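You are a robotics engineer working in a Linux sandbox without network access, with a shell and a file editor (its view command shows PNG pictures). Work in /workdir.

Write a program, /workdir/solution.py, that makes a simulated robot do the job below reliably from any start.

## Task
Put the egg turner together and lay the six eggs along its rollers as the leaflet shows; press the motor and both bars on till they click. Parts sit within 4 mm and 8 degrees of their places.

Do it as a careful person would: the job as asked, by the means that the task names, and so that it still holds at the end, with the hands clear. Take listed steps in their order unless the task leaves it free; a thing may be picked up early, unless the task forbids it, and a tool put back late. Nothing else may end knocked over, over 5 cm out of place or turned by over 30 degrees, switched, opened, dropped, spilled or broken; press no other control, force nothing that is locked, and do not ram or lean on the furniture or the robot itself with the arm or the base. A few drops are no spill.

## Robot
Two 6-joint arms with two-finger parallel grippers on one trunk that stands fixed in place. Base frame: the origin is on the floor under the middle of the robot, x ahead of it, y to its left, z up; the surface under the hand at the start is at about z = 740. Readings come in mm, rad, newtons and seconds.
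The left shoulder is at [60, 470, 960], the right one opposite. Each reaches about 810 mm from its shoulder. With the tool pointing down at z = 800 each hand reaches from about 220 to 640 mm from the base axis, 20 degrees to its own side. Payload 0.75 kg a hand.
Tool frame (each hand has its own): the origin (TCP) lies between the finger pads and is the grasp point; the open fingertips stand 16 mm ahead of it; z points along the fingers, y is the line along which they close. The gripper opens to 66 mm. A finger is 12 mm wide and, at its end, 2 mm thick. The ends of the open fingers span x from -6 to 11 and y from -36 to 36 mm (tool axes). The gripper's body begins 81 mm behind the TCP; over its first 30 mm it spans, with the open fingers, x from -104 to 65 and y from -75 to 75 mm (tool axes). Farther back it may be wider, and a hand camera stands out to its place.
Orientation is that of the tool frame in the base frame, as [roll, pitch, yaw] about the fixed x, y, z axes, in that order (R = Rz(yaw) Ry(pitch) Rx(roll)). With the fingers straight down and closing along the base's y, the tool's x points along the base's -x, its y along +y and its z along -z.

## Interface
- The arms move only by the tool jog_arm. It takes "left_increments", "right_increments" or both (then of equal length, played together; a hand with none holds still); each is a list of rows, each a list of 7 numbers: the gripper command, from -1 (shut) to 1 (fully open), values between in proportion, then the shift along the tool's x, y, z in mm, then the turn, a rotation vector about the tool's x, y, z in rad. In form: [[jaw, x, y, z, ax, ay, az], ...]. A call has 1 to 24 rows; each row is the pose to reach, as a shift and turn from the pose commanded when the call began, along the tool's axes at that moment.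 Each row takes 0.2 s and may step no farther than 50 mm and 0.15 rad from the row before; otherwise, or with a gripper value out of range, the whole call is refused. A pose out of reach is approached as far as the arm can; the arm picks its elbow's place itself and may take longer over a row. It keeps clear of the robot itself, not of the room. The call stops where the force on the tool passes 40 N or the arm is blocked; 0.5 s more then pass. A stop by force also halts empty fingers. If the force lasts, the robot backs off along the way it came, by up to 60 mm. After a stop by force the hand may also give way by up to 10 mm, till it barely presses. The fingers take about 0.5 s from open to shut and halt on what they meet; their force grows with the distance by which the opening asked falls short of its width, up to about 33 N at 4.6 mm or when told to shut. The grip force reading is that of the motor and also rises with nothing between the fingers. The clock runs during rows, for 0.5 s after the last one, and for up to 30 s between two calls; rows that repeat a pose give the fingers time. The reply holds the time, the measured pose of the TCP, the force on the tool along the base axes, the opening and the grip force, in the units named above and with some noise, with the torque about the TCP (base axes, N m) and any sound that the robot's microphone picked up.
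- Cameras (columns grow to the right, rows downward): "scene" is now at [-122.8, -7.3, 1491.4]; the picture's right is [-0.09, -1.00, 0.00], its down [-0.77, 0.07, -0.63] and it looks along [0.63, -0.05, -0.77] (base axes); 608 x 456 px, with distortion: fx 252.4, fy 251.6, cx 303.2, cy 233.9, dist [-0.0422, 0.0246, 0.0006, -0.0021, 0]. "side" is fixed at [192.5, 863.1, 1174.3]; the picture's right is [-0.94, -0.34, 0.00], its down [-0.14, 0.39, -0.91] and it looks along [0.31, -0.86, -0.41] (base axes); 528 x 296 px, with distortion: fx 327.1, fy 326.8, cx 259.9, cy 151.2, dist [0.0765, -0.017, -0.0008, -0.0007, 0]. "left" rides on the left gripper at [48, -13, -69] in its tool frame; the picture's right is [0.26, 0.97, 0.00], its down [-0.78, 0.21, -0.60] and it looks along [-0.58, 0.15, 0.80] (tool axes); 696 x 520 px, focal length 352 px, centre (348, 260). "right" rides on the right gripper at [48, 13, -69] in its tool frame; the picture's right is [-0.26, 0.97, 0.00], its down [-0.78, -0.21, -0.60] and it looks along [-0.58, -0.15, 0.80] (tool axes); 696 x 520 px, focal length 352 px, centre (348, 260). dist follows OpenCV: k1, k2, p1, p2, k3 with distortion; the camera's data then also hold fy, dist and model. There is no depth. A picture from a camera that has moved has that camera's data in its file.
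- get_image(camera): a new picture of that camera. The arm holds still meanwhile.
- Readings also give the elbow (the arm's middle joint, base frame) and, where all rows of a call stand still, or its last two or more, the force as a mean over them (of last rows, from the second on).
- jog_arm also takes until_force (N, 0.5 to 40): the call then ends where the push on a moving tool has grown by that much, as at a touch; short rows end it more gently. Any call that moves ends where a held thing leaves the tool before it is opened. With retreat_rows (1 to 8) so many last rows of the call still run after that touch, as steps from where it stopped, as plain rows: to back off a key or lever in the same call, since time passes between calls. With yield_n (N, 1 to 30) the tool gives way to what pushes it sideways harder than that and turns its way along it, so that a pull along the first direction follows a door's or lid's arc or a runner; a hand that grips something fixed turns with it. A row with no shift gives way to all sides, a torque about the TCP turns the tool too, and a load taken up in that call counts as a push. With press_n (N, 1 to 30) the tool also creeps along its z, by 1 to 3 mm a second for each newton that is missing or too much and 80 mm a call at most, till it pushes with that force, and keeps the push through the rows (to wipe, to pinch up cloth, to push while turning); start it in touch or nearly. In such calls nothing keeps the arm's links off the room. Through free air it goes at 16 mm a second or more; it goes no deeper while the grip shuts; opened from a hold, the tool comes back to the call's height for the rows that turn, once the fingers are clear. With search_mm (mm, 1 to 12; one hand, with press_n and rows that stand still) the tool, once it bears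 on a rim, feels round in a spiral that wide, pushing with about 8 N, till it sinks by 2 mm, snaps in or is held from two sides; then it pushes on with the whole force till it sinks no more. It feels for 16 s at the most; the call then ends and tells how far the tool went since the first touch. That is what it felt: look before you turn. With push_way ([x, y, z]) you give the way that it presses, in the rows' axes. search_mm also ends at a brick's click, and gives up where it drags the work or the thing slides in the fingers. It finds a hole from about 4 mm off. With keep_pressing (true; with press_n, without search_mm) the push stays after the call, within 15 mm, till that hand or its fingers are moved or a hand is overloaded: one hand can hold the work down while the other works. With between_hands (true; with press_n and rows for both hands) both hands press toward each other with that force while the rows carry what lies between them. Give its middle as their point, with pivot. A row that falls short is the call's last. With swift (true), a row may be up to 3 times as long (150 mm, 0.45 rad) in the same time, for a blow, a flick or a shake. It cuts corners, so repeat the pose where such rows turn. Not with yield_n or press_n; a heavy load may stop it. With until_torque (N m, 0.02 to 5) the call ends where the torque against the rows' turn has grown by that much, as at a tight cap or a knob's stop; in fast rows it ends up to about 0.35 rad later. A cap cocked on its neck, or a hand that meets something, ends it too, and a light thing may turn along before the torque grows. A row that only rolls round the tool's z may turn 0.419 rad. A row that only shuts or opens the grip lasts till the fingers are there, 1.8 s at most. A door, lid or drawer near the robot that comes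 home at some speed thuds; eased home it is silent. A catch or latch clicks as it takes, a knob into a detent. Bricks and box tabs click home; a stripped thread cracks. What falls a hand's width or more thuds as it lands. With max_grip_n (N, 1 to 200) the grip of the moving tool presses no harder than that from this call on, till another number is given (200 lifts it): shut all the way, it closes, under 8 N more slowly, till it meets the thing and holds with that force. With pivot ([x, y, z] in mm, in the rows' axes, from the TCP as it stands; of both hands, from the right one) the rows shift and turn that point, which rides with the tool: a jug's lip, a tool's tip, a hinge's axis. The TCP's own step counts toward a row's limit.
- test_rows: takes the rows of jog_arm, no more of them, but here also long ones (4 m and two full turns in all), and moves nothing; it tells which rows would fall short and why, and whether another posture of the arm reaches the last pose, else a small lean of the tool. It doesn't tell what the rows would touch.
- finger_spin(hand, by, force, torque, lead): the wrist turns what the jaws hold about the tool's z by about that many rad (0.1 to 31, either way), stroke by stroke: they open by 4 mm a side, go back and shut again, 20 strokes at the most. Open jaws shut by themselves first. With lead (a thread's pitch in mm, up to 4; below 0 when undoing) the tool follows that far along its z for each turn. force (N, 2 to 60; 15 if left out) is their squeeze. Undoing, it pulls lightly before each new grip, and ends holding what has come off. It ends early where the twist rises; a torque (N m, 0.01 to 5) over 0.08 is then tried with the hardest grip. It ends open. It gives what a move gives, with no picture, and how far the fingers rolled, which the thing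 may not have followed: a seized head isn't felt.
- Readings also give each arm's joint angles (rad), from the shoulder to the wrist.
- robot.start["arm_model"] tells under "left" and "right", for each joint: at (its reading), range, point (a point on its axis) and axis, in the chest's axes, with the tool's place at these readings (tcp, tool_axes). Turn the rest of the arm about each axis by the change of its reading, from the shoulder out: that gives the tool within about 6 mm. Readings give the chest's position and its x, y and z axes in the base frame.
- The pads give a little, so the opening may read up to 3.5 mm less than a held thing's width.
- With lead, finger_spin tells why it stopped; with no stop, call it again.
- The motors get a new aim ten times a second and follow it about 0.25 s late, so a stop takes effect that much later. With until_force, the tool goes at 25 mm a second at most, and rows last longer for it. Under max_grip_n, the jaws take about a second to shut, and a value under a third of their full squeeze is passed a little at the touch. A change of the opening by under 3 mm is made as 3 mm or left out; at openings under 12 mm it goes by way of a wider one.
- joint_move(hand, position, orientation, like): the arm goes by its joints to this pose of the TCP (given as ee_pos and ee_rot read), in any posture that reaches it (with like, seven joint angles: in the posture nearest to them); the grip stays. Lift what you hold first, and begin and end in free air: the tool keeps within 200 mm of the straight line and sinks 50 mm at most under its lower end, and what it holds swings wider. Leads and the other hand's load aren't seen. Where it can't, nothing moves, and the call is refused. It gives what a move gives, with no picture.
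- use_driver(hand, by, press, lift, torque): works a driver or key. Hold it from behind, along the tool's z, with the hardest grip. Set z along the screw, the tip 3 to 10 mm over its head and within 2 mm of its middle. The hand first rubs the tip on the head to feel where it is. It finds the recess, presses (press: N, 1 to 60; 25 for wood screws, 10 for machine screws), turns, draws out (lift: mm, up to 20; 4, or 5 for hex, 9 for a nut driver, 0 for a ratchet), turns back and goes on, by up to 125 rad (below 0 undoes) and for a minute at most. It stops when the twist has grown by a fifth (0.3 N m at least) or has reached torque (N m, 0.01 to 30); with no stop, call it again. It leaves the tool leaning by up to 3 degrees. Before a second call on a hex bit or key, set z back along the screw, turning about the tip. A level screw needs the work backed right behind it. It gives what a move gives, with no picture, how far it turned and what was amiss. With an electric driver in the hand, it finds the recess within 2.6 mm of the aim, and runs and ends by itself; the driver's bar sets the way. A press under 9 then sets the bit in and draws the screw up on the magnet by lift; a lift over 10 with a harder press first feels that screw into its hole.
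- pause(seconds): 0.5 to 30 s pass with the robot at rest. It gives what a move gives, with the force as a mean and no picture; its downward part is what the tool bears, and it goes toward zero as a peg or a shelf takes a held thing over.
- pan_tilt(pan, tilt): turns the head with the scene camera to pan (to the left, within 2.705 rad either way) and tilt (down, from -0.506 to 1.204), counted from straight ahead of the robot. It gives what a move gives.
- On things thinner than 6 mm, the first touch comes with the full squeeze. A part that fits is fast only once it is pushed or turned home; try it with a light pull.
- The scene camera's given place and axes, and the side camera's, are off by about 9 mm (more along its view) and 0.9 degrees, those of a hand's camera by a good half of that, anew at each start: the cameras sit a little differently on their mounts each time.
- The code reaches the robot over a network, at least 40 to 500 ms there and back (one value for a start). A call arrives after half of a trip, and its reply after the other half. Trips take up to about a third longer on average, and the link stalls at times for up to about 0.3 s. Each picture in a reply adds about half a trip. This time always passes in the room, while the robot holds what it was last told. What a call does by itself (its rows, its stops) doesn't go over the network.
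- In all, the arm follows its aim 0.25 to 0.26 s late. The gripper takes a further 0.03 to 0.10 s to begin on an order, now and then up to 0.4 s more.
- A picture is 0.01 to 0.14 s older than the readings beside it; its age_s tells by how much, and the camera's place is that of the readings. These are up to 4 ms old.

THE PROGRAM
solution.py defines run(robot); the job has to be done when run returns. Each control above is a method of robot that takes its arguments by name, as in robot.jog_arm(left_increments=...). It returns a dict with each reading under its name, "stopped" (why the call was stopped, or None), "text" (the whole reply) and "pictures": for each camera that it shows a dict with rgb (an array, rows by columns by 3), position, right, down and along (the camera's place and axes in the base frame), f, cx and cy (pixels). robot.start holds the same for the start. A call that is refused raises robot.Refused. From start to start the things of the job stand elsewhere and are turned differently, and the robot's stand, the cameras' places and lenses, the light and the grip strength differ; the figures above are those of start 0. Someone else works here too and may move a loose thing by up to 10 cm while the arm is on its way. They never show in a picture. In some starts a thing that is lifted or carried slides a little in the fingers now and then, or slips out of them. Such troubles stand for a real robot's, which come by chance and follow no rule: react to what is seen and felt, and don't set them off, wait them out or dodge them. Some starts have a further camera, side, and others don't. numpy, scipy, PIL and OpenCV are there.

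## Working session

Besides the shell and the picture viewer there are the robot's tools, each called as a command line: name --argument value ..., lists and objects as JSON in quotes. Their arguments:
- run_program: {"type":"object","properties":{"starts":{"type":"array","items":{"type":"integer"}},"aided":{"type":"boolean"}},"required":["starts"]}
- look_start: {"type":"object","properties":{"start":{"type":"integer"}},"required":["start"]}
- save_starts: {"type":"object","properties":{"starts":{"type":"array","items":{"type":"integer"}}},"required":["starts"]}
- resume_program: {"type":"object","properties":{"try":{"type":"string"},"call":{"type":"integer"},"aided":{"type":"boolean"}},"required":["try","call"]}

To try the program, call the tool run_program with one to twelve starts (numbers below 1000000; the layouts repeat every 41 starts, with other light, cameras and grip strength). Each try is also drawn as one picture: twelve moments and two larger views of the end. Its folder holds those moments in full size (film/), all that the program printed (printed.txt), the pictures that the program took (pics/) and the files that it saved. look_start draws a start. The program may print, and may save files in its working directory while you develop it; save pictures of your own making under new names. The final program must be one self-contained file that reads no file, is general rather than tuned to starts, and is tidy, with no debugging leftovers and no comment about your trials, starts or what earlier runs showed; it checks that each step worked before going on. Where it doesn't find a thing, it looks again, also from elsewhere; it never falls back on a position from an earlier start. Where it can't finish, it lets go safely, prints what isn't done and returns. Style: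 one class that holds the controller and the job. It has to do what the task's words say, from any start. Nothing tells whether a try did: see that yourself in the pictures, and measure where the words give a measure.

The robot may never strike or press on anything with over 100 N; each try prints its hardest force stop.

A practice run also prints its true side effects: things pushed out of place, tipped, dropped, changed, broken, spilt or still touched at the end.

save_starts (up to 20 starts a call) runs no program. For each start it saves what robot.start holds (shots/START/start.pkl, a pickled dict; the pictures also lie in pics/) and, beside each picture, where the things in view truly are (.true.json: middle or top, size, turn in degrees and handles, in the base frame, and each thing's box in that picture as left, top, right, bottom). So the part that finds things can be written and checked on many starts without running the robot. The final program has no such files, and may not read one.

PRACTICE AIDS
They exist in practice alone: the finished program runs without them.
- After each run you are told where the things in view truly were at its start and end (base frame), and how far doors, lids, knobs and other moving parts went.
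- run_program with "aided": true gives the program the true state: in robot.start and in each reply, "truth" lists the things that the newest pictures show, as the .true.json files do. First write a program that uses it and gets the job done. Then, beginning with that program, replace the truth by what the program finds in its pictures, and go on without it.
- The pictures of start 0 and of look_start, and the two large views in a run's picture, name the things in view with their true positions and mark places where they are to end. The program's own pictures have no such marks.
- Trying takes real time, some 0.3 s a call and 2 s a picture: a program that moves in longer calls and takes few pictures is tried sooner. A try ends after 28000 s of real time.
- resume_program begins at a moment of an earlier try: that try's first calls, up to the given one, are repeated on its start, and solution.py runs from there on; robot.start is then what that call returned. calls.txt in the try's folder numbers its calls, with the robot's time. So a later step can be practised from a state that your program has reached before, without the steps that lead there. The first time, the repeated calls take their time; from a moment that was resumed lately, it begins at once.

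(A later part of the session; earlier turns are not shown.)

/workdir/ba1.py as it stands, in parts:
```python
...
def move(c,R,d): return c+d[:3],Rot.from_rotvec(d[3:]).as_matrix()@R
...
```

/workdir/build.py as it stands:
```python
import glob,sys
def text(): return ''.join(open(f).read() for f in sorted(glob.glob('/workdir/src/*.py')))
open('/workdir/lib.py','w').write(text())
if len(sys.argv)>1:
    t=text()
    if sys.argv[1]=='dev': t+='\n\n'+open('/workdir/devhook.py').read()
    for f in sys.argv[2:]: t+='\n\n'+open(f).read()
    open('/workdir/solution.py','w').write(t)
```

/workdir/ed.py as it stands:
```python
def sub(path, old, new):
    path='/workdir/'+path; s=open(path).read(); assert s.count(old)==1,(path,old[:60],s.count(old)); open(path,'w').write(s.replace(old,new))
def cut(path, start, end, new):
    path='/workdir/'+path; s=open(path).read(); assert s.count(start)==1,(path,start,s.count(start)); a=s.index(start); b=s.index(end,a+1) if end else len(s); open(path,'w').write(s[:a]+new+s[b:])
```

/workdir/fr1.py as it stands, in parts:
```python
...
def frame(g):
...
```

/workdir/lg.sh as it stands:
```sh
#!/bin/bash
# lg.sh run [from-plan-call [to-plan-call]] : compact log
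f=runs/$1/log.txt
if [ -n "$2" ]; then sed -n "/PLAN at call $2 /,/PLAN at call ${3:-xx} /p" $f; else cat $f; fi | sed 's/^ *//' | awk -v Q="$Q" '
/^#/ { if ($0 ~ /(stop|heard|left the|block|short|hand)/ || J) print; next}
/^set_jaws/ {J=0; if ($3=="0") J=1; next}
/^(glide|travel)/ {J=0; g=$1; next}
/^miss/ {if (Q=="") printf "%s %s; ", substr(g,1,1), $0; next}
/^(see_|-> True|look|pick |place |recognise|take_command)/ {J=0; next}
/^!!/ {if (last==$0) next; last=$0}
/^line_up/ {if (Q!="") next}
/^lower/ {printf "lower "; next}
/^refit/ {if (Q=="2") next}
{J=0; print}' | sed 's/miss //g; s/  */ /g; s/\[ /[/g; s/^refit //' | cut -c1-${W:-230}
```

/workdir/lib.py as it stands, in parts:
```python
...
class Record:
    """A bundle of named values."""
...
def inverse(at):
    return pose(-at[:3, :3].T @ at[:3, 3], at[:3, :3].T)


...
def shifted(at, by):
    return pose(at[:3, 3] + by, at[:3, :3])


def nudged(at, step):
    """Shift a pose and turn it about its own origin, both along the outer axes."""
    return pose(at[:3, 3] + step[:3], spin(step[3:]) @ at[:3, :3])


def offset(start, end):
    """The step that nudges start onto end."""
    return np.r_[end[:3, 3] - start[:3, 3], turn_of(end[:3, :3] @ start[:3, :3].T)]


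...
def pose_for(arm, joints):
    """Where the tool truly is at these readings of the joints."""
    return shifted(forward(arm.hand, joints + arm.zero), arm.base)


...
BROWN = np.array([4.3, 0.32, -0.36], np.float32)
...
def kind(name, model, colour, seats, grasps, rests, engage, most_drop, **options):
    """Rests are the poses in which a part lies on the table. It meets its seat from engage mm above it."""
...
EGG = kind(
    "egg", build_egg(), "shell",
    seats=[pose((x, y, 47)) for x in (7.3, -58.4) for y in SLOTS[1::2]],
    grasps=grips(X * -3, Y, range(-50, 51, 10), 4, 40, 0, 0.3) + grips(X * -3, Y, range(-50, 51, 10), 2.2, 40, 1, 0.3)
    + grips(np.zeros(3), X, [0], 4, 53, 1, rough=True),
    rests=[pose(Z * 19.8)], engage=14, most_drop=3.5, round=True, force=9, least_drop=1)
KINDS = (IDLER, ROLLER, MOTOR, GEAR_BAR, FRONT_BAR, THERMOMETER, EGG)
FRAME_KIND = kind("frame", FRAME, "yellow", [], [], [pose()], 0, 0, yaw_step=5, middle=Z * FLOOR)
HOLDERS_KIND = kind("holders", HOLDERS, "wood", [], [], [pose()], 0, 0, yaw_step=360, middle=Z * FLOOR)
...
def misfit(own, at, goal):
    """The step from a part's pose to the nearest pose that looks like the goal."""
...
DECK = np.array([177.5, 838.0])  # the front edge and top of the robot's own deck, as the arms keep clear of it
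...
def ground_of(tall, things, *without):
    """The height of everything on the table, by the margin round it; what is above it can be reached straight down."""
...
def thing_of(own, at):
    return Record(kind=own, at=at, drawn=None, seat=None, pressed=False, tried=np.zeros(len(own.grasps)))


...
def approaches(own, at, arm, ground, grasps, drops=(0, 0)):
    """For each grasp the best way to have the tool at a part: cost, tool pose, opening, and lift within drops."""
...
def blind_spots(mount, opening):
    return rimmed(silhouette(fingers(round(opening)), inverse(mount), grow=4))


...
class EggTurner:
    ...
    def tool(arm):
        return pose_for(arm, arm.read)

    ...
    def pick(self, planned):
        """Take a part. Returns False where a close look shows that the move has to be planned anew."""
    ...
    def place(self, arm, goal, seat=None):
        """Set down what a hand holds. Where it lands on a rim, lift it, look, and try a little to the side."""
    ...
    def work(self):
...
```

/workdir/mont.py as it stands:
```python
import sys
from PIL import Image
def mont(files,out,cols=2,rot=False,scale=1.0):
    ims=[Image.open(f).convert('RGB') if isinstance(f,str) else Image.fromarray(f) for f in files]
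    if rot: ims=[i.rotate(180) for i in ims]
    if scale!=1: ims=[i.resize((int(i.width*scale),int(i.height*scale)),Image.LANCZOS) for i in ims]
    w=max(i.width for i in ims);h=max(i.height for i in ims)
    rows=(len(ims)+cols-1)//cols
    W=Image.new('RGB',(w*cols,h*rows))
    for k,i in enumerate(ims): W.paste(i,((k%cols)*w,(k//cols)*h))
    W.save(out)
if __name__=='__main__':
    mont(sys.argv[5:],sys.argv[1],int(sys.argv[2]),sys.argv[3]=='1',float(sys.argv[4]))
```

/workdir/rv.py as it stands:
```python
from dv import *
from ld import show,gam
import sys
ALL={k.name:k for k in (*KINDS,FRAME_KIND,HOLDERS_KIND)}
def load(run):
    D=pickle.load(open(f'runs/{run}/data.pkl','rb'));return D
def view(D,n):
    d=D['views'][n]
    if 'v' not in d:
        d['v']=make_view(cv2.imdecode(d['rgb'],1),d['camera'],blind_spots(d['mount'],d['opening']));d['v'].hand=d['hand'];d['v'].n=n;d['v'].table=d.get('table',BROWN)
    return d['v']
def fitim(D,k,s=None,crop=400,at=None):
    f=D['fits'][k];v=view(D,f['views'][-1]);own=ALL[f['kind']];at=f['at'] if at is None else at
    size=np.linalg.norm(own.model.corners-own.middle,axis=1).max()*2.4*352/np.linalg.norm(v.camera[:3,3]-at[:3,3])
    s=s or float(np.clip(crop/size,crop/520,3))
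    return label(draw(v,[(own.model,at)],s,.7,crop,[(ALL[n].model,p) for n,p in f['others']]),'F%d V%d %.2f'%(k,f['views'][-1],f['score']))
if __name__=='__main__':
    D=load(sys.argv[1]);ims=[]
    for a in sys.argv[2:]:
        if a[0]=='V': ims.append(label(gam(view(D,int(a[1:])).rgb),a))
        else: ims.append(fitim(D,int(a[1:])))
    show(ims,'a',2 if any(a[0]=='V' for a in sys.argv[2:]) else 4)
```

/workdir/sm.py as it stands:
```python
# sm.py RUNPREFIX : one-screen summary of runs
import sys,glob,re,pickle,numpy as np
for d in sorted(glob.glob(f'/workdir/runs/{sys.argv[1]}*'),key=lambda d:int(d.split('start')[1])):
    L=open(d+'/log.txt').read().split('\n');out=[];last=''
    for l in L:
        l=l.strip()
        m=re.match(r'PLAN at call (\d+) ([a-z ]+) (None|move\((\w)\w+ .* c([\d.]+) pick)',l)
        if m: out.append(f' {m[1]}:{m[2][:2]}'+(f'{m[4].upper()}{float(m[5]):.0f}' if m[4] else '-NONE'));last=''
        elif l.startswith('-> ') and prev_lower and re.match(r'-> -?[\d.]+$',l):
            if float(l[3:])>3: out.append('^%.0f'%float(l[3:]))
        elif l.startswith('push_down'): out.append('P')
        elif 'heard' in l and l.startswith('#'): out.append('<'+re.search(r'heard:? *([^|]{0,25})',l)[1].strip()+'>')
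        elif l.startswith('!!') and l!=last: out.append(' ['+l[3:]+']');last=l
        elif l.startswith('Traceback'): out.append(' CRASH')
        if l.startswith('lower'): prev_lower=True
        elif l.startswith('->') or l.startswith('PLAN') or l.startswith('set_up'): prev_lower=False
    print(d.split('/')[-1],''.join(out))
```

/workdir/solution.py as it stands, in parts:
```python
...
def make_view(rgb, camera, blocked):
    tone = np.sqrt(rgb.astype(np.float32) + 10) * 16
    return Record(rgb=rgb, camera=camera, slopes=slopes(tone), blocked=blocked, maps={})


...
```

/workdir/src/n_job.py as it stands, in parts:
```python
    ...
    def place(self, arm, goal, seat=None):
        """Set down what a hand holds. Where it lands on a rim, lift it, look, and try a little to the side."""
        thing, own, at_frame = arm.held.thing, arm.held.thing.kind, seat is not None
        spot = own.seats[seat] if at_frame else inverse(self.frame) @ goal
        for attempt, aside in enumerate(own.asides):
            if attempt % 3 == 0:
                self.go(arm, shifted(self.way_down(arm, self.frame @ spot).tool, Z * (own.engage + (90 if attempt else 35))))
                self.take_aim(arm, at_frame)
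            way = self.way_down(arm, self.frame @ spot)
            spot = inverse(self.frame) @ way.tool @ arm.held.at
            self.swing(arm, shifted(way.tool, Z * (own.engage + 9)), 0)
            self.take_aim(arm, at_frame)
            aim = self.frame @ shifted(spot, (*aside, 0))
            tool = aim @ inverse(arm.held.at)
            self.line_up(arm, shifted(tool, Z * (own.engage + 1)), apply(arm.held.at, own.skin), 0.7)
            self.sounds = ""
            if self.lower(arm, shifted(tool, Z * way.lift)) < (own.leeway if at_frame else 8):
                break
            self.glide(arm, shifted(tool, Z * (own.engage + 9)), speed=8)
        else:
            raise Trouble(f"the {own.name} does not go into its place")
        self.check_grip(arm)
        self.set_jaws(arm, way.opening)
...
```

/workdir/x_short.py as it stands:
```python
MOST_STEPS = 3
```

```bash
cd /workdir && cat > devhook.py <<'EOF'
# ---- dev hook
import re, os, pickle, time, traceback, copy, resource
np.set_printoptions(precision=1, suppress=True, linewidth=200)
cv2.setNumThreads(1)
_ALL = {k.name: k for k in (*KINDS, FRAME_KIND, HOLDERS_KIND)}
_L = dict(calls=0, views=[], fits=[], t=0, log=open('log.txt', 'w'), depth=0)
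def _log(*a): print('  ' * _L['depth'] + ' '.join(map(str, a)), file=_L['log'], flush=True)
class _Robot:
    def __init__(s, r): s.r = r; s.start = r.start; s.Refused = r.Refused
    def __getattr__(s, n):
        f = getattr(s.r, n)
        def g(**k):
            _L['calls'] += 1
            rep = f(**k); _L['t'] = rep.get('t', _L['t']); _L['truth'] = rep.get('truth') or _L.get('truth')
            if n != 'get_image':
                h = 'left' if 'left_increments' in k or k.get('hand') == 'left' else 'right'
                lines = [l for l in rep['text'].split('\n') if not re.match(r'(t:|(left|right)(_| joints allow)|chest|head|stopped)', l)]
                _log('#%d' % _L['calls'], n, h[0], len(k.get(h + '_increments', ())), 'F', np.array(rep.get(h + '_mean force', rep[h + '_ft_force'])), 'w', rep[h + '_grip_width'], rep[h + '_grasp_force'], (rep['stopped'] or '')[:110], ' | '.join(lines)[:200])
            return rep
        return g
def _things(e): return [dict(kind=t.kind.name, **{k: copy.deepcopy(v) for k, v in vars(t).items() if k not in ('kind', 'drawn')}) for t in e.things]
def _dump(e, name):
    st = {k: v for k, v in vars(e).items() if k not in ('robot', 'things', 'arms') and not callable(v)}
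    st['tall'] = st['tall'].astype(np.float16)
    import gzip
    pickle.dump(dict(st=st, things=_things(e), arms={a.hand: {k: v for k, v in vars(a).items() if k != 'held'} for a in e.arms}, calls=_L['calls']), gzip.open(name, 'wb', 1))
def _restore(e, name):
    import gzip
    d = pickle.load((gzip.open if open(name, 'rb').read(2) == b'\x1f\x8b' else open)(name, 'rb')); vars(e).update(d['st']); _L['calls'] = d['calls']; e.tall = e.tall.astype(np.float32)
    e.things = []
    for t in d['things']:
        n = thing_of(_ALL[t['kind']], t['at']); vars(n).update({k: v for k, v in t.items() if k != 'kind' and not (k == 'tried' and len(v) != len(n.tried))}); e.things.append(n)
    for a in e.arms: vars(a).update(d['arms'][a.hand])
def _short(x):
    if isinstance(x, np.ndarray) and x.shape == (4, 4): return '<%s t%d>' % (x[:3, 3], np.degrees(np.arccos(np.clip(-x[2, 2], -1, 1))))
    if isinstance(x, np.ndarray): return str(x) if x.size < 8 else 'arr'
    if isinstance(x, Record):
        if hasattr(x, 'grasp'): return 'move(%s %s %s g%d c%.1f pick%.1f o%.0f place%.1f l%.1f)' % (x.arm.hand, _short(x.thing), x.goal[:3, 3], x.grasp, x.cost, x.pick.cost, x.pick.opening, x.place.cost, x.place.lift) + (' seat%s' % x.seat)
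        if hasattr(x, 'hand'): return x.hand
        if hasattr(x, 'kind'): return '%s%s' % (x.kind.name, x.at[:3, 3])
        if hasattr(x, 'rgb'): return 'V%d' % x.n
        if hasattr(x, 'name'): return x.name
        if hasattr(x, 'tool'): return 'way(%s c%.1f o%.0f l%.1f)' % (_short(x.tool), x.cost, x.opening, x.lift)
        return 'rec'
    if isinstance(x, (list, tuple)): return '[' + ','.join(map(_short, x)) + ']'
    return '%.2f' % x if isinstance(x, float) else str(x)
def _trace(name):
    f = getattr(EggTurner, name)
    def g(s, *a, **k):
        _log(name, *map(_short, a), '(t=%.0f)' % _L['t'] if _L['depth'] < 2 else '')
        _L['depth'] += 1
        try:
            r = f(s, *a, **k)
            if name in ('glide', 'travel'): d = offset(a[1], s.tool(a[0])); _log('miss', d[:3], d[3:] * 1000)
            elif r is not None: _log('->', _short(r))
            return r
        except Trouble as t:
            _log('!!', t); raise
        except ValueError:
            _log('!! VALUE', traceback.format_exc()); raise
        finally: _L['depth'] -= 1
    setattr(EggTurner, name, g)
for _n, _f in list(vars(EggTurner).items()):
    if callable(_f) and not isinstance(_f, staticmethod) and _n not in ('__init__', 'take_readings', 'tool', 'play', 'follow', 'ground', 'bulk', 'others', 'look', 'vantage', 'solve_arms', 'calibrate_mount', 'park', 'rise', 'set_frame', 'swing', 'go', 'parts', 'undone', 'filled', 'clicked', 'check_grip', 'free_hands', 'draw_up', 'take_aim', 'way_down', 'ways_down', 'work', 'advance', 'resting', 'above', 'correct', 'allowed', 'attempt', 'next_step', 'size_up', 'see_around') and not _n.startswith('_'): _trace(_n)
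_att = EggTurner.attempt
def _att2(s, step, *a):
    r = _att(s, step, *a)
    if r is not None: _log('!! STEP', type(r).__name__, str(r)[:200], ''.join(traceback.format_exception(r))[-900:] if not isinstance(r, Trouble) else '')
    return r
EggTurner.attempt = _att2
_look = EggTurner.look
def _look2(s, a):
    v = _look(s, a); v.n = len(_L['views'])
    os.makedirs('views', exist_ok=True); cv2.imwrite('views/%d.png' % v.n, v.rgb)
    _L['views'].append(dict(hand=a.hand, camera=v.camera, mount=a.mount, opening=a.opening, things=_things(s), read=v.read, call=_L['calls'], held=a.held and a.held.thing.kind.name, table=a.table, truth=_L.get('truth')))
    _log('look V%d' % v.n); return v
EggTurner.look = _look2
_refit = refit
def refit(own, at, views, others, *a, **k):
    r = _refit(own, at, views, others, *a, **k); d = offset(at, r.at)
    names = {id(x.model): n for n, x in _ALL.items()}
    _L['fits'].append(dict(kind=own.name, start=at, at=r.at, views=[v.n for v in views], score=r.score, count=r.count, args=a, others=[(names[id(m)], p) for m, p in others]))
    _log('refit F%d' % (len(_L['fits']) - 1), own.name, 'V%d' % views[-1].n, 's%.2f n%d' % (r.score, r.count), d[:3], np.degrees(d[3:])); return r
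_axis = true_axis
def true_axis(own, at, views, others):
    r = _axis(own, at, views, others); _log('AXIS', r[:3, 3], 'down %.0f -> %.0f' % tuple(-np.degrees(np.arcsin([at[2, 0], r[2, 0]]))), 'yaw %.0f' % np.degrees(np.arctan2(r[1, 0], r[0, 0])), _tr(own, r)); return r
_pointed = pointed
def pointed(at, views, others):
    r = _pointed(at, views, others)
    if r[:3, 0] @ at[:3, 0] < 0: _log('TURNED ROUND')
    return r
def _tr(own, at):
    key = {'egg': 'pullet', 'wide bar': 'wide', 'narrow bar': 'narrow'}.get(own.name, own.name)
    ts = [t for t in _L.get('truth') or [] if key in t['name']]
    if not ts: return ''
    t = min(ts, key=lambda t: np.linalg.norm(t['centre'] - at[:3, 3]))
    h = t['foot_top_z'][1] - t['foot_top_z'][0]; c = abs(np.cos(np.radians(t['tilt']))); s = np.sqrt(1 - c * c)
    p = np.linspace(0, min(s, .7), 300); H = 39.4 * (c + np.sqrt(np.maximum(s * s - p * p, 0))) + 53 * p
    return 'TRUE %s yaw %d tilt %d' % ([int(x) for x in t['centre']], t['yaw'], t['tilt']) + (' pitch %.0f' % np.degrees(np.arcsin(p[np.argmin(abs(H[:np.argmax(H) + 1] - h))])) if own is EGG else '')
_see = EggTurner.see_part
def _see2(s, thing, views, slack):
    r = _see(s, thing, views, slack); _log('SEEN', r, _short(thing), 'x', thing.at[:3, 0].round(2).tolist(), 'seat', thing.seat, _tr(thing.kind, thing.at)); return r
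EggTurner.see_part = _see2
_plan = plan
def plan(own, things, *a):
    e = _L['e']; _dump(e, 'state%d.pkl' % _L['calls']); t0 = time.process_time()
    m = _plan(own, things, *a); _log('PLAN at call', _L['calls'], own.name, _short(m), '%.1fs' % (time.process_time() - t0)); return m
_sa = EggTurner.solve_arms
def _sa2(s, sg):
    r = _sa(s, sg)
    if len(sg) > 10: _log('SOLVE', len(sg), r[0][:3, 3], r[1][:3, 3], [(a.zero * 1000, a.base) for a in s.arms], 'res', np.median([np.linalg.norm(x.weight @ offset(r[x.target], pose_for(x.arm, x.read) @ x.arm.mount @ x.at)) for x in sg]).round(1))
    return r
EggTurner.solve_arms = _sa2
_fp = EggTurner.find_parts
def _fp2(s, views):
    _fp(s, views)
    for t in s.things[2:]:
        if t.seat is None: _log('FOUND', _short(t), 'x', t.at[:3, 0].round(2).tolist(), _tr(t.kind, t.at))
EggTurner.find_parts = _fp2
def run(robot):
    e = _L['e'] = EggTurner(_Robot(robot)); t0 = time.process_time()
    try:
        if os.path.exists('/workdir/resume.txt'):
            _restore(e, open('/workdir/resume.txt').read().strip())
        e.work()
    except Exception:
        _log(traceback.format_exc()); print(traceback.format_exc()[-250:])
    finally:
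        print('calls', _L['calls'], 'views', len(_L['views']), 't', _L['t'], 'cpu %.0f' % (time.process_time() - t0), 'MB', resource.getrusage(resource.RUSAGE_SELF).ru_maxrss // 1024)
        pickle.dump(dict(views=_L['views'], fits=_L['fits'], things=_things(e)), open('data.pkl', 'wb'))
EOF
cat dv.py | head -40; df -h /workdir | tail -1; du -sh runs
```

```text
import pickle,numpy as np,cv2,time
from lib import *
from mont import mont
np.set_printoptions(precision=2,suppress=True,linewidth=170)
def draw(view,items,s=1.0,gamma=.7,crop=None,others=()):
    im=cv2.resize((255*(view.rgb/255.)**gamma).astype(np.uint8),None,fx=s,fy=s,interpolation=cv2.INTER_CUBIC)
    allu=[]
    for m,at in items:
        l=contour(m,at,view,others,most=100000);u=(l.spots+.5)*s-.5;t=l.normals[:,::-1]*[1,-1];allu.append(u)
        for a,b in zip(u,t): cv2.line(im,tuple(np.round((a-b*1.2)*16).astype(int).tolist()),tuple(np.round((a+b*1.2)*16).astype(int).tolist()),(0,60,255) if im[int(a[1]),int(a[0])].sum()>250 else (0,255,255),1,cv2.LINE_AA,4)
    if crop:
        u=np.concatenate(allu); c=((u.min(0)+u.max(0))/2).astype(int) if len(u) else np.array([348*s,260*s],int)
        x=int(np.clip(c[0]-crop//2,0,im.shape[1]-crop));y=int(np.clip(c[1]-crop//2,0,im.shape[0]-crop));im=im[y:y+crop,x:x+crop]
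    return np.ascontiguousarray(im)
def label(im,t): cv2.putText(im,str(t),(4,18),0,.55,(0,0,0),3);cv2.putText(im,str(t),(4,18),0,.55,(255,255,255),1);return im
def ba(make,g,free,obs,reach,its=3,prior=1.,loose=(30,30,30,.3,.3,.3),verbose=True):
    """obs: list of dict(view, at, key, pre=fn(g) optional, make optional). Observations with the same key share a pose correction (in camera axes)."""
    keys=sorted({o['key'] for o in obs});n=len(free)+6*len(keys);M=[]
    cache={}
    def mod(o,k):
        kk=(o.get('arg'),k)
        if kk not in cache:
            gg=g if k is None else {**g,k:g[k]+1e-2}
            cache[kk]=make(gg,o['arg']) if 'arg' in o else make(gg)
        return cache[kk]
    for o in obs:
        v=o['view'];m=mod(o,None);l=contour(m,o['at'],v,o.get('others',()),most=2000)
        if len(l.index)<8: continue
        w,s=edge_profiles(v,l,reach);ah=apply(l.seen,l.points);J=[]
        P0=outline(m,l.eye)[0]
        for k in free:
            P=outline(mod(o,k),l.eye)[0]
            if len(P)!=len(P0): J.append(np.zeros(len(ah)));continue
            d=P[l.index]-l.points; d[np.linalg.norm(d,axis=1)>1.5]=0
            J.append(((pixels(apply(l.seen,l.points+d))-l.spots)*l.normals).sum(1)/1e-2)
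        push=np.c_[l.normals,-(l.normals*ah[:,:2]).sum(1)/ah[:,2]]*FOCAL/ah[:,2:]
        J=np.c_[np.array(J).T.reshape(len(ah),-1),push,np.cross(ah-[0,0,100],push)]
        M.append((np.r_[np.arange(len(free)),len(free)+6*keys.index(o['key'])+np.arange(6)].astype(int),J,w,s,o))
    x=np.zeros(n);K=np.diag(np.r_[np.full(len(free),prior),np.tile(1/np.square(loose),len(keys))])
    for sp in np.geomspace(reach/1.6,max(reach/4,.8),8):
/dev/vda        252G  5.6G   76G   7% /
3.6G	runs
```

```bash
cd /workdir && python - <<'EOF'
from ed import *
sub('rv.py',"D=pickle.load(open(f'runs/{run}/data.pkl','rb'));return D","D=pickle.load(open(f'runs/{run}/data.pkl','rb'));D['run']=run;return D")
sub('rv.py',"d['v']=make_view(cv2.imdecode(d['rgb'],1),d['camera'],blind_spots(d['mount'],d['opening']));d['v'].hand=d['hand'];d['v'].n=n;d['v'].table=d.get('table',BROWN)",
"d['v']=Record(rgb=cv2.imdecode(d['rgb'],1) if 'rgb' in d else cv2.imread(f\"runs/{D['run']}/views/{n}.png\"),camera=d['camera'],blocked=blind_spots(d['mount'],d['opening']),arm=d['hand'],hand=d['hand'],n=n,table=d.get('table',BROWN))")
EOF
cat > st.py <<'EOF'
import sys,pickle,gzip,numpy as np
from lib import *
np.set_printoptions(precision=1,suppress=True,linewidth=200)
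ALL={k.name:k for k in (*KINDS,FRAME_KIND,HOLDERS_KIND)}
def state(run,call):
    name=f'/workdir/runs/{run}/state{call}.pkl'
    d=pickle.load((gzip.open if open(name,'rb').read(2)==b'\x1f\x8b' else open)(name,'rb'))
    things=[]
    for t in d['things']:
        n=thing_of(ALL[t['kind']],t['at']); vars(n).update({k:v for k,v in t.items() if k!='kind' and not (k=='tried' and len(v)!=len(n.tried))}); things.append(n)
    arms=[Record(**{**dict(hand=h,side=1 if h=='left' else -1,deck=DECK+[3,1],held=None),**a}) for h,a in d['arms'].items()]
    s=Record(things=things,**d['st'],arms=arms); s.tall=s.tall.astype(np.float32); return s
def desc(t): return 't%d/%d'%(np.degrees(np.arccos(-t[2,2])),np.degrees(np.arcsin(abs(t[2,1]))))
if __name__=='__main__':
    s=state(*sys.argv[1:3])
    for t in s.things: print(t.kind.name,t.at[:3,3],t.at[:3,0].round(2).tolist(),t.seat,t.pressed)
    print('tall',s.tall.max(), (s.tall>0).sum())
EOF
cat > why.py <<'EOF'
from st import *
import sys
run,call,name=sys.argv[1:4]
s=state(run,call);own=[k for k in KINDS if k.name.startswith(name)][0]
print('frame',s.frame[:3,3])
for t in s.things:
    if t.kind is own:
        print(t.at[:3,3],t.at[:3,0].round(2).tolist(),t.seat)
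        if t.seat is None:
            g=ground_of(s.tall,s.things,t)
            print('   near',[(o.kind.name,o.at[:3,3].round().tolist()) for o in s.things if o is not t and np.linalg.norm((o.at-t.at)[:2,3])<90])
            for h in s.arms:
                p=approaches(own,t.at,h,g,own.grasps);k=np.argmin([x.cost for x in p]);print('   pick',h.hand,k,'%.1f'%p[k].cost,desc(p[k].tool),'l%.1f'%p[k].lift, 'n',sum(x.cost<60 for x in p))
                for j,seat in enumerate(own.seats):
                    if all(o.seat!=j for o in s.things if o.kind is own):
                        p=approaches(own,s.frame@seat,h,g,own.grasps,(own.least_drop,own.most_drop));k=np.argmin([x.cost for x in p]);print('      place',j,k,'%.1f'%p[k].cost,desc(p[k].tool),'l%.1f'%p[k].lift,'n',sum(x.cost<60 for x in p))
EOF
cat > pt.py <<'EOF'
from st import *
import time,resource
def sim(s,verbose=True):
    things,tall=s.things,s.tall;out=[]
    for own in KINDS:
        for n in range(14):
            if sum(t.kind is own and t.seat is not None for t in things)==len(own.seats): break
            t0=time.time();m=plan(own,things,tall,s.arms)
            if m is None: print('  ',own.name,'NONE',[t.at[:3,3].round() for t in things if t.kind is own and t.seat is None]);break
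            if verbose or m.cost>8 or time.time()-t0>3: print('   %s %s%s %s->%s g%d c%.1f pick[%.1f %s o%d] place[%.1f %s o%d l%.1f] %.1fs'%(m.thing.kind.name[:5],m.arm.hand[0],'*' if m.thing.seat is not None else '',m.thing.at[:2,3].round(),m.seat if m.seat is not None else m.goal[:3,3].round(),m.grasp,m.cost,m.pick.cost,desc(m.pick.tool),m.pick.opening,m.place.cost,desc(m.place.tool),m.place.opening,m.place.lift,time.time()-t0))
            m.thing.at=m.goal;m.thing.seat=m.seat
if __name__=='__main__':
    for a in sys.argv[1:]:
        run,call=a.split('@');s=state(run,call);print(a,s.frame[:3,3]);sim(s,False)
    print('MB',resource.getrusage(resource.RUSAGE_SELF).ru_maxrss//1024)
EOF
python build.py dev; for k in 3 4 5 6 7 8 9 10; do echo -n "028_start$k@$(ls runs/028_start$k | grep state | sed 's/state//; s/.pkl//' | sort -n | head -1) "; done > /tmp/firsts; cat /tmp/firsts; echo; time python pt.py $(cat /tmp/firsts)
```

```text
028_start3@62 028_start4@64 028_start5@64 028_start6@65 028_start7@62 028_start8@62 028_start9@65 028_start10@ 
028_start3@62 [ 468.9 -100.3  740. ]
   idler l [594.  59.]->[464. 420. 753.] g22 c19.2 pick[7.5 t22/20 o38] place[1.4 t40/0 o39 l0.5] 2.1s
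   idler l [473. 338.]->[394. -20. 761.] g0 c6.9 pick[0.0 t0/0 o23] place[0.4 t14/0 o23 l0.5] 3.4s
   rolle r* [ 451. -114.]->0 g0 c9.0 pick[0.1 t0/0 o40] place[0.1 t0/0 o40 l0.5] 0.6s
   motor r [ 693. -379.]->[ 499. -620.  740.] g29 c8.4 pick[0.7 t20/0 o46] place[0.4 t19/0 o46 l0.5] 0.6s
028_start4@64 [ 466.8 -100.   740. ]
   idler r [626. -18.]->2 g2 c8.8 pick[6.8 t37/1 o17] place[1.3 t30/0 o23 l4.0] 0.4s
   idler l [583. 317.]->[392. -20. 761.] g1 c7.0 pick[0.1 t7/0 o23] place[0.4 t14/0 o23 l0.5] 3.2s
   idler l [648. 141.]->[392. -20. 761.] g2 c9.6 pick[1.9 t30/4 o23] place[0.4 t14/0 o23 l0.5] 1.7s
   rolle r* [ 449. -114.]->0 g1 c9.0 pick[0.1 t0/0 o40] place[0.1 t0/0 o40 l0.5] 0.5s
   egg r [ 773. -382.]->[ 392. -340.  760.] g45 c19.1 pick[12.0 t52/0 o57] place[0.0 t0/0 o65 l1.0] 2.8s
028_start5@64 [469.1  -2.  740. ]
   therm r [ 508. -331.]->[289. -41. 765.] g1 c11.0 pick[0.0 t0/0 o52] place[0.0 t0/0 o52 l0.5] 1.6s
028_start6@65 [ 468.8 -100.5  740. ]
   idler l [631. 269.]->[394. -20. 761.] g0 c7.9 pick[0.9 t15/3 o23] place[0.4 t14/0 o23 l0.5] 4.7s
   idler l [614.  55.]->[394. -20. 761.] g2 c10.1 pick[2.3 t37/2 o23] place[0.4 t14/0 o23 l0.5] 2.3s
   rolle r [445. 151.]->0 g8 c8.3 pick[7.4 t40/37 o50] place[0.2 t14/0 o40 l0.5] 0.6s
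   narrow bar NONE []
028_start7@62 [477.5 101.3 740. ]
   motor r [ 387. -366.]->[ 403. -139.  740.] g36 c14.5 pick[0.0 t0/0 o56] place[0.0 t0/0 o56 l0.5] 0.8s
   motor l [ 403. -139.]->0 g5 c8.4 pick[2.5 t50/0 o46] place[4.6 t50/0 o46 l0.5] 0.1s
   therm l [404. -79.]->[436. 421. 768.] g16 c12.0 pick[0.9 t23/0 o52] place[0.1 t10/0 o52 l0.5] 1.2s
   egg l* [419.  59.]->1 g11 c8.6 pick[0.2 t0/0 o52] place[0.3 t0/0 o52 l1.0] 1.5s
   egg l* [419.  59.]->2 g11 c9.9 pick[0.2 t0/0 o52] place[0.1 t0/0 o52 l1.0] 1.4s
   egg r [621. -88.]->[403. -99. 760.] g45 c10.3 pick[1.3 t30/0 o65] place[0.1 t0/0 o65 l1.0] 5.5s
   egg r [ 653. -229.]->[298.  21. 760.] g12 c11.0 pick[1.3 t17/14 o56] place[0.2 t10/0 o52 l1.0] 2.9s
028_start8@62 [ 464.9 -102.7  740. ]
   idler l [632. 114.]->[390. -22. 761.] g3 c8.9 pick[1.2 t30/1 o23] place[0.4 t14/0 o23 l0.5] 4.1s
   idler l [631.  52.]->[390. -22. 761.] g2 c10.6 pick[2.8 t37/1 o23] place[0.4 t14/0 o23 l0.5] 2.2s
   rolle r* [ 447. -117.]->0 g0 c9.1 pick[0.1 t0/0 o40] place[0.1 t0/0 o40 l0.5] 0.6s
028_start9@65 [416.7 -51.8 740. ]
   narro l [226. 215.]->[416. 508. 740.] g140 c9.5 pick[0.7 t15/15 o32] place[0.7 t15/15 o32 l0.5] 1.5sTraceback (most recent call last):
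  File "/workdir/pt.py", line 14, in <module>
    run,call=a.split('@');s=state(run,call);print(a,s.frame[:3,3]);sim(s,False)
                            ~~~~~^^^^^^^^^^
  File "/workdir/st.py", line 7, in state
    d=pickle.load((gzip.open if open(name,'rb').read(2)==b'\x1f\x8b' else open)(name,'rb'))
                                ~~~~^^^^^^^^^^^
FileNotFoundError: [Errno 2] No such file or directory: '/workdir/runs/028_start10/state.pkl'

real	1m56.799s
user	1m55.486s
sys	0m0.741s
```

```bash
cd /workdir && python build.py dev x_short.py && ls resume.txt
```

```text
ls: cannot access 'resume.txt': No such file or directory
```

run_program --starts '[21]' --aided true

```text
start 21: the program ran to its end; ended at 510 s after 210 calls; force stops 0; side effects: none; picture: runs/032_start21/film.png
truly, at the start (base frame, mm): egg roller middle [435.0, 445.0, 762.0], turned -8.0 degrees; egg roller middle [393.0, 298.0, 768.0], turned -90.0 degrees; egg roller middle [393.0, 251.0, 768.0], turned -90.0 degrees; egg roller middle [393.0, 202.0, 768.0], turned -90.0 degrees; idler gear middle [368.0, 393.0, 753.0], turned 135.0 degrees; idler gear middle [570.0, 152.0, 753.0], turned -178.0 degrees; idler gear middle [583.0, -67.0, 753.0], turned -105.0 degrees; dial thermometer middle [488.0, -278.0, 766.0], turned 90.0 degrees; pullet egg middle [291.0, -455.0, 760.0], turned 32.0 degrees; pullet egg middle [335.0, -208.0, 759.0], turned 12.0 degrees; pullet egg middle [586.0, -169.0, 760.0], turned 80.0 degrees; pullet egg middle [569.0, -385.0, 760.0], turned 167.0 degrees; pullet egg middle [495.0, -438.0, 760.0], turned -179.0 degrees; pullet egg middle [496.0, -336.0, 768.0], turned -90.0 degrees; turner motor middle [291.0, -223.0, 761.0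], turned 63.0 degrees; wide gear bar middle [247.0, -29.0, 747.0], turned -99.0 degrees
truly, at the end (base frame, mm): egg roller middle [435.0, 445.0, 762.0], turned -8.0 degrees; egg roller middle [393.0, 298.0, 768.0], turned -90.0 degrees; egg roller middle [393.0, 251.0, 768.0], turned -90.0 degrees; egg roller middle [393.0, 202.0, 768.0], turned -90.0 degrees; idler gear middle [474.0, -42.0, 768.0], turned -90.0 degrees; idler gear middle [570.0, 152.0, 753.0], turned -178.0 degrees; idler gear middle [583.0, -67.0, 753.0], turned -105.0 degrees; dial thermometer middle [488.0, -278.0, 766.0], turned 90.0 degrees; pullet egg middle [291.0, -455.0, 760.0], turned 32.0 degrees; pullet egg middle [335.0, -208.0, 759.0], turned 12.0 degrees; pullet egg middle [586.0, -169.0, 760.0], turned 80.0 degrees; pullet egg middle [569.0, -385.0, 760.0], turned 167.0 degrees; pullet egg middle [495.0, -438.0, 760.0], turned -179.0 degrees; pullet egg middle [496.0, -336.0, 768.0], turned -90.0 degrees; turner motor middle [291.0, -223.0, 761.0], turned 63.0 degrees; wide gear bar middle [247.0, -29.0, 747.0], turned -99.0 degrees
Trouble: the left arm cannot reach that far
Trouble: the idler gear did not stay where it was put
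Not done: idler gear, roller, motor, wide bar, narrow bar, thermometer, egg
calls 210 views 60 t 510.3 cpu 52 MB 381
```

```bash
cd /workdir && python sm.py 032 && Q=1 ./lg.sh 032_start21 | grep -v '^take_command' | sed -n '/SOLVE/,$p' | cut -c1-200 | tail -n +12 | head -150
```

```text
032_start21  63:idL2 [the left arm cannot reach that far] [STEP Trouble the left arm cannot reach that far] [the idler gear did not stay where it was put] [STEP Lost the idler gear did not stay where it was put] 177:idL2
FOUND egg[502.4 -334.9 768.5] x [1.0, -0.0, -0.0] TRUE [496, -336, 768] yaw -90 tilt 0 pitch 0
FOUND egg[501. -436.8 760.6] x [0.01, -1.0, -0.0] TRUE [495, -438, 760] yaw -179 tilt 0 pitch 0
FOUND egg[340.5 -207. 760.3] x [0.04, -1.0, -0.03] TRUE [335, -208, 759] yaw 12 tilt 133 pitch 13
FOUND egg[297. -453.6 760.6] x [-0.55, 0.84, 0.0] TRUE [291, -455, 760] yaw 32 tilt 0 pitch 0
FOUND idler gear[588.1 -65.4 753.8] x [-0.96, 0.29, -0.04] TRUE [583, -67, 753] yaw -105 tilt 0
FOUND idler gear[573.8 153.8 753.3] x [0.0, 1.0, -0.04] TRUE [570, 152, 753] yaw -178 tilt 0
FOUND idler gear[370.7 394.3 753.3] x [0.72, 0.69, -0.04] TRUE [368, 393, 753] yaw 135 tilt 0
FOUND motor[285.8 -217. 740.2] x [-0.89, 0.46, 0.01] TRUE [291, -223, 761] yaw 63 tilt 0
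FOUND thermometer[494.4 -276. 774. ] x [-0.04, -0.02, 1.0] TRUE [488, -278, 766] yaw 90 tilt 0
PLAN at call 63 idler gear move(left idler gear[370.7 394.3 753.3] [478.6 -40.5 768. ] g0 c1.6 pick0.0 o23 place1.5 l6.6) seat0 0.6s
F0 roller V23 s0.84 n337 [0.8 -0.5 0.7] [-0.2 0. -0.2]
SEEN True roller[438.5 446.8 761.5] x [0.14, 0.99, -0.06] seat None TRUE [435, 445, 762] yaw -8 tilt 4
F1 idler gear V23 s0.94 n100 [0. 0.1 1.8] [1.4 -1.4 0.8]
F2 idler gear V23 s0.94 n100 [0. 0.1 1.8] [1.4 -1.4 0.8]
-> False
SEEN True idler gear[371.1 394.1 753.4] x [0.71, 0.7, -0.0] seat None TRUE [368, 393, 753] yaw 135 tilt 0
F3 idler gear V24 s0.91 n199 [-0.2 0.2 1. ] [-0. 0. 0.2]
-> False
SEEN True idler gear[371.2 394.1 753.4] x [0.71, 0.71, -0.0] seat None TRUE [368, 393, 753] yaw 135 tilt 0
lower -> 0.10
#77 jog_arm l 1 F [0.9 -0.1 4.1] w 9.8 30.8 
F4 idler gear V25 s0.89 n54 [0.1 0.5 -0.9] [-0. 0. 0.2]
F5 idler gear V26 s0.80 n54 [0.1 0. 0.4] [-0. 0. 0.1]
!! the left arm cannot reach that far
!! STEP Trouble the left arm cannot reach that far 
put_aside left (t=219)
F6 idler gear V27 s0.86 n56 [-0. 0. 0.1] [-0. 0.2 0.1]
F7 idler gear V28 s0.88 n56 [-0.1 0.1 -0.3] [-0. 0.1 0.1]
lower -> 0.03
F8 idler gear V29 s0.46 n102 [-0. -4.1 -0.4] [-0. 3.4 -3.7]
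-> False
-> False
SEEN False idler gear[378.7 441.4 753.4] x [-1.0, -0.0, 0.0] seat None TRUE [376, 423, 753] yaw -90 tilt 69
F9 idler gear V29 s0.44 n101 [0.1 -2. 0.8] [-0. 3.7 -3.8]
F10 idler gear V29 s0.44 n101 [0.1 -2. 0.8] [-0. 3.7 -3.8]
-> False
-> False
SEEN False idler gear[378.7 441.4 753.4] x [-1.0, -0.0, 0.0] seat None TRUE [376, 423, 753] yaw -90 tilt 69
-> False
!! the idler gear did not stay where it was put
!! STEP Lost the idler gear did not stay where it was put 
survey (t=249)
inspect (t=249)
overview (t=282)
-> [V32,V33,V34,V35,V36,V37,V38,V39,V40,V41,V42,V43]
find_parts [V32,V33,V34,V35,V36,V37,V38,V39,V40,V41,V42,V43] (t=350)
overview 
-> [V44,V45,V46,V47,V48,V49,V50,V51,V52,V53,V54]
FOUND roller[396.7 204. 768.6] x [1.0, 0.01, -0.0] TRUE [393, 202, 768] yaw -90 tilt 8
FOUND roller[396.5 300.3 769. ] x [1.0, 0.0, 0.0] TRUE [393, 298, 768] yaw -90 tilt 8
FOUND roller[396.7 253.1 768.9] x [1.0, 0.01, 0.0] TRUE [393, 251, 768] yaw -90 tilt 8
FOUND roller[437.5 447.2 761.7] x [0.14, 0.99, -0.06] TRUE [435, 445, 762] yaw -8 tilt 4
FOUND egg[590.3 -166.9 760.2] x [-0.99, 0.17, 0.0] TRUE [586, -169, 760] yaw 80 tilt 0 pitch 0
FOUND egg[502. -334.4 767.8] x [1.0, 0.0, 0.01] TRUE [496, -336, 768] yaw -90 tilt 0 pitch 0
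FOUND egg[574.1 -383.5 759.6] x [-0.23, -0.97, 0.01] TRUE [569, -385, 760] yaw 167 tilt 0 pitch 0
FOUND egg[501.2 -436.6 760. ] x [0.01, -1.0, 0.01] TRUE [495, -438, 760] yaw -179 tilt 0 pitch 0
FOUND egg[339.8 -208.1 759.7] x [-0.56, 0.83, 0.02] TRUE [335, -208, 759] yaw 12 tilt 133 pitch 13
FOUND egg[297.2 -455.9 762.9] x [0.57, -0.82, 0.0] TRUE [291, -455, 760] yaw 32 tilt 0 pitch 0
FOUND idler gear[587.6 -65.3 753.3] x [-0.96, 0.27, -0.02] TRUE [583, -67, 753] yaw -105 tilt 0
FOUND idler gear[573.5 154.1 753.4] x [-0.0, 1.0, -0.06] TRUE [570, 152, 753] yaw -178 tilt 0
FOUND idler gear[378.1 424.8 753.4] x [1.0, 0.02, -0.06] TRUE [376, 423, 753] yaw -90 tilt 69
FOUND motor[288.3 -209.5 740.5] x [0.89, -0.46, -0.01] TRUE [291, -223, 761] yaw 63 tilt 0
FOUND thermometer[493.9 -274.8 773.1] x [-0.01, -0.06, 1.0] TRUE [488, -278, 766] yaw 90 tilt 0
FOUND wide bar[250.5 -28. 740.5] x [-0.99, 0.15, 0.0] TRUE [247, -29, 747] yaw -99 tilt 0
FOUND narrow bar[254.5 274.4 741. ] x [-0.99, 0.1, 0.0] 
PLAN at call 177 idler gear move(left idler gear[378.1 424.8 753.4] [478.5 -40.7 768. ] g1 c1.6 pick0.0 o24 place1.5 l6.6) seat0 0.5s
F11 roller V55 s0.92 n199 [0.5 -0.5 0.1] [-0.3 0. 0. ]
SEEN True roller[438. 446.8 761.6] x [0.14, 0.99, -0.06] seat None TRUE [435, 445, 762] yaw -8 tilt 4
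F12 idler gear V55 s0.85 n105 [0.4 -0.5 -0.4] [0. -2.5 -0.6]
F13 idler gear V55 s0.85 n105 [0.4 -0.5 -0.4] [0. -2.5 -0.6]
-> False
SEEN True idler gear[378.6 424.1 753.4] x [1.0, 0.01, -0.0] seat None TRUE [376, 423, 753] yaw -90 tilt 69
F14 idler gear V56 s0.84 n101 [-0.1 -0.4 -0.6] [-0. 2.1 -0.4]
-> False
SEEN True idler gear[378.8 423.9 753.4] x [1.0, 0.0, -0.0] seat None TRUE [376, 423, 753] yaw -90 tilt 69
lower -> -0.38
#191 jog_arm l 1 F [0.5 1.1 2.9] w 10.0 31.1 
F15 idler gear V57 s0.94 n47 [-0.2 0.6 -1. ] [0. 0.4 -0.2]
F16 idler gear V58 s0.85 n47 [0.1 0. 0.3] [-0. 0.3 -0.1]
lower -> -0.02
F17 idler gear V59 s0.99 n72 [0.5 -0.4 0.3] [-0. 1.2 -0.2]
SEEN True idler gear[478.6 -40.4 768. ] x [-1.0, 0.0, 0.0] seat 0 TRUE [474, -42, 768] yaw -90 tilt 101
let_go left (t=495)
let_go right (t=510)
```

```bash
cd /workdir && grep -n "cannot reach" -B32 runs/032_start21/log.txt | sed 's/  */ /g' | cut -c1-170 | head -60
```

```text
201- #77 jog_arm l 1 F [ 0.9 -0.1 4.1] w 9.8 30.8 
202- glide left <[374.5 391.2 813.4] t0> (t=195)
203- #78 jog_arm l 10 F [-0.9 0.8 -4.2] w 9.8 30.7 
204- miss [-0.7 0.5 -1.2] [3.7 5.5 4.4]
205- -> True
206-place left <[478.6 -40.5 768. ] t180> 0 (t=198)
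207- glide left <[373.8 391.7 865. ] t0> (t=198)
208- #79 jog_arm l 9 F [-1.1 0.3 -4.6] w 9.8 31.0 
209- miss [ 0. -0.6 -1.5] [ 3.7 -1.1 2. ]
210- travel left <[478.6 -25.5 865. ] t29> (t=200)
211- #80 jog_arm l 17 F [-4.9 2. 0.4] w 9.8 30.6 
212- #81 jog_arm l 17 F [-7.5 5.2 -0.1] w 9.8 30.7 
213- #82 jog_arm l 17 F [-9. 9.2 -0.5] w 9.8 30.7 
214- miss [ 0.8 1.3 -1.9] [5.9 2.3 2.6]
215- glide left <[478.6 -25.5 842.9] t29> (t=212)
216- #83 jog_arm l 7 F [0.2 1.4 1.6] w 9.8 31.2 
217- miss [-0.4 -0.5 -0.3] [-1.1 -1.9 -1.8]
218- look V25
219- see_held left V25 (t=214)
220- refit F4 idler gear V25 s0.89 n54 [ 0.1 0.5 -0.9] [-0. 0. 0.2]
221- see_frame V25 (t=214)
222- -> True
223- travel left <[478.2 -25.7 817.8] t29> (t=214)
224- #85 jog_arm l 4 F [ 1.9 -1.7 2.7] w 9.8 31.0 
225- miss [0.1 0.4 0.6] [-1.1 -3.3 -6.4]
226- look V26
227- see_held left V26 (t=216)
228- refit F5 idler gear V26 s0.80 n54 [0.1 0. 0.4] [-0. 0. 0.1]
229- see_frame V26 (t=216)
230- -> True
231- line_up left <[478.3 -31.5 813.3] t12> arr 0.70 (t=216)
232- glide left <[478.3 -31.5 817.8] t12> 
233: !! the left arm cannot reach that far
234: !! the left arm cannot reach that far
235: !! the left arm cannot reach that far
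236:!! STEP Trouble the left arm cannot reach that far 
```

```bash
cd /workdir && python - <<'EOF'
from ed import *
sub('src/n_job.py',"""            spot = inverse(self.frame) @ way.tool @ arm.held.at
""","")
sub('src/n_job.py',"""            aim = self.frame @ shifted(spot, (*aside, 0))
            tool = aim @ inverse(arm.held.at)
""","""            at = way.tool @ arm.held.at
            tool = nudged(at, misfit(own, at, self.frame @ shifted(spot, (*aside, 0)))) @ inverse(arm.held.at)
""")
EOF
python build.py dev
```

```text
(no output)
```

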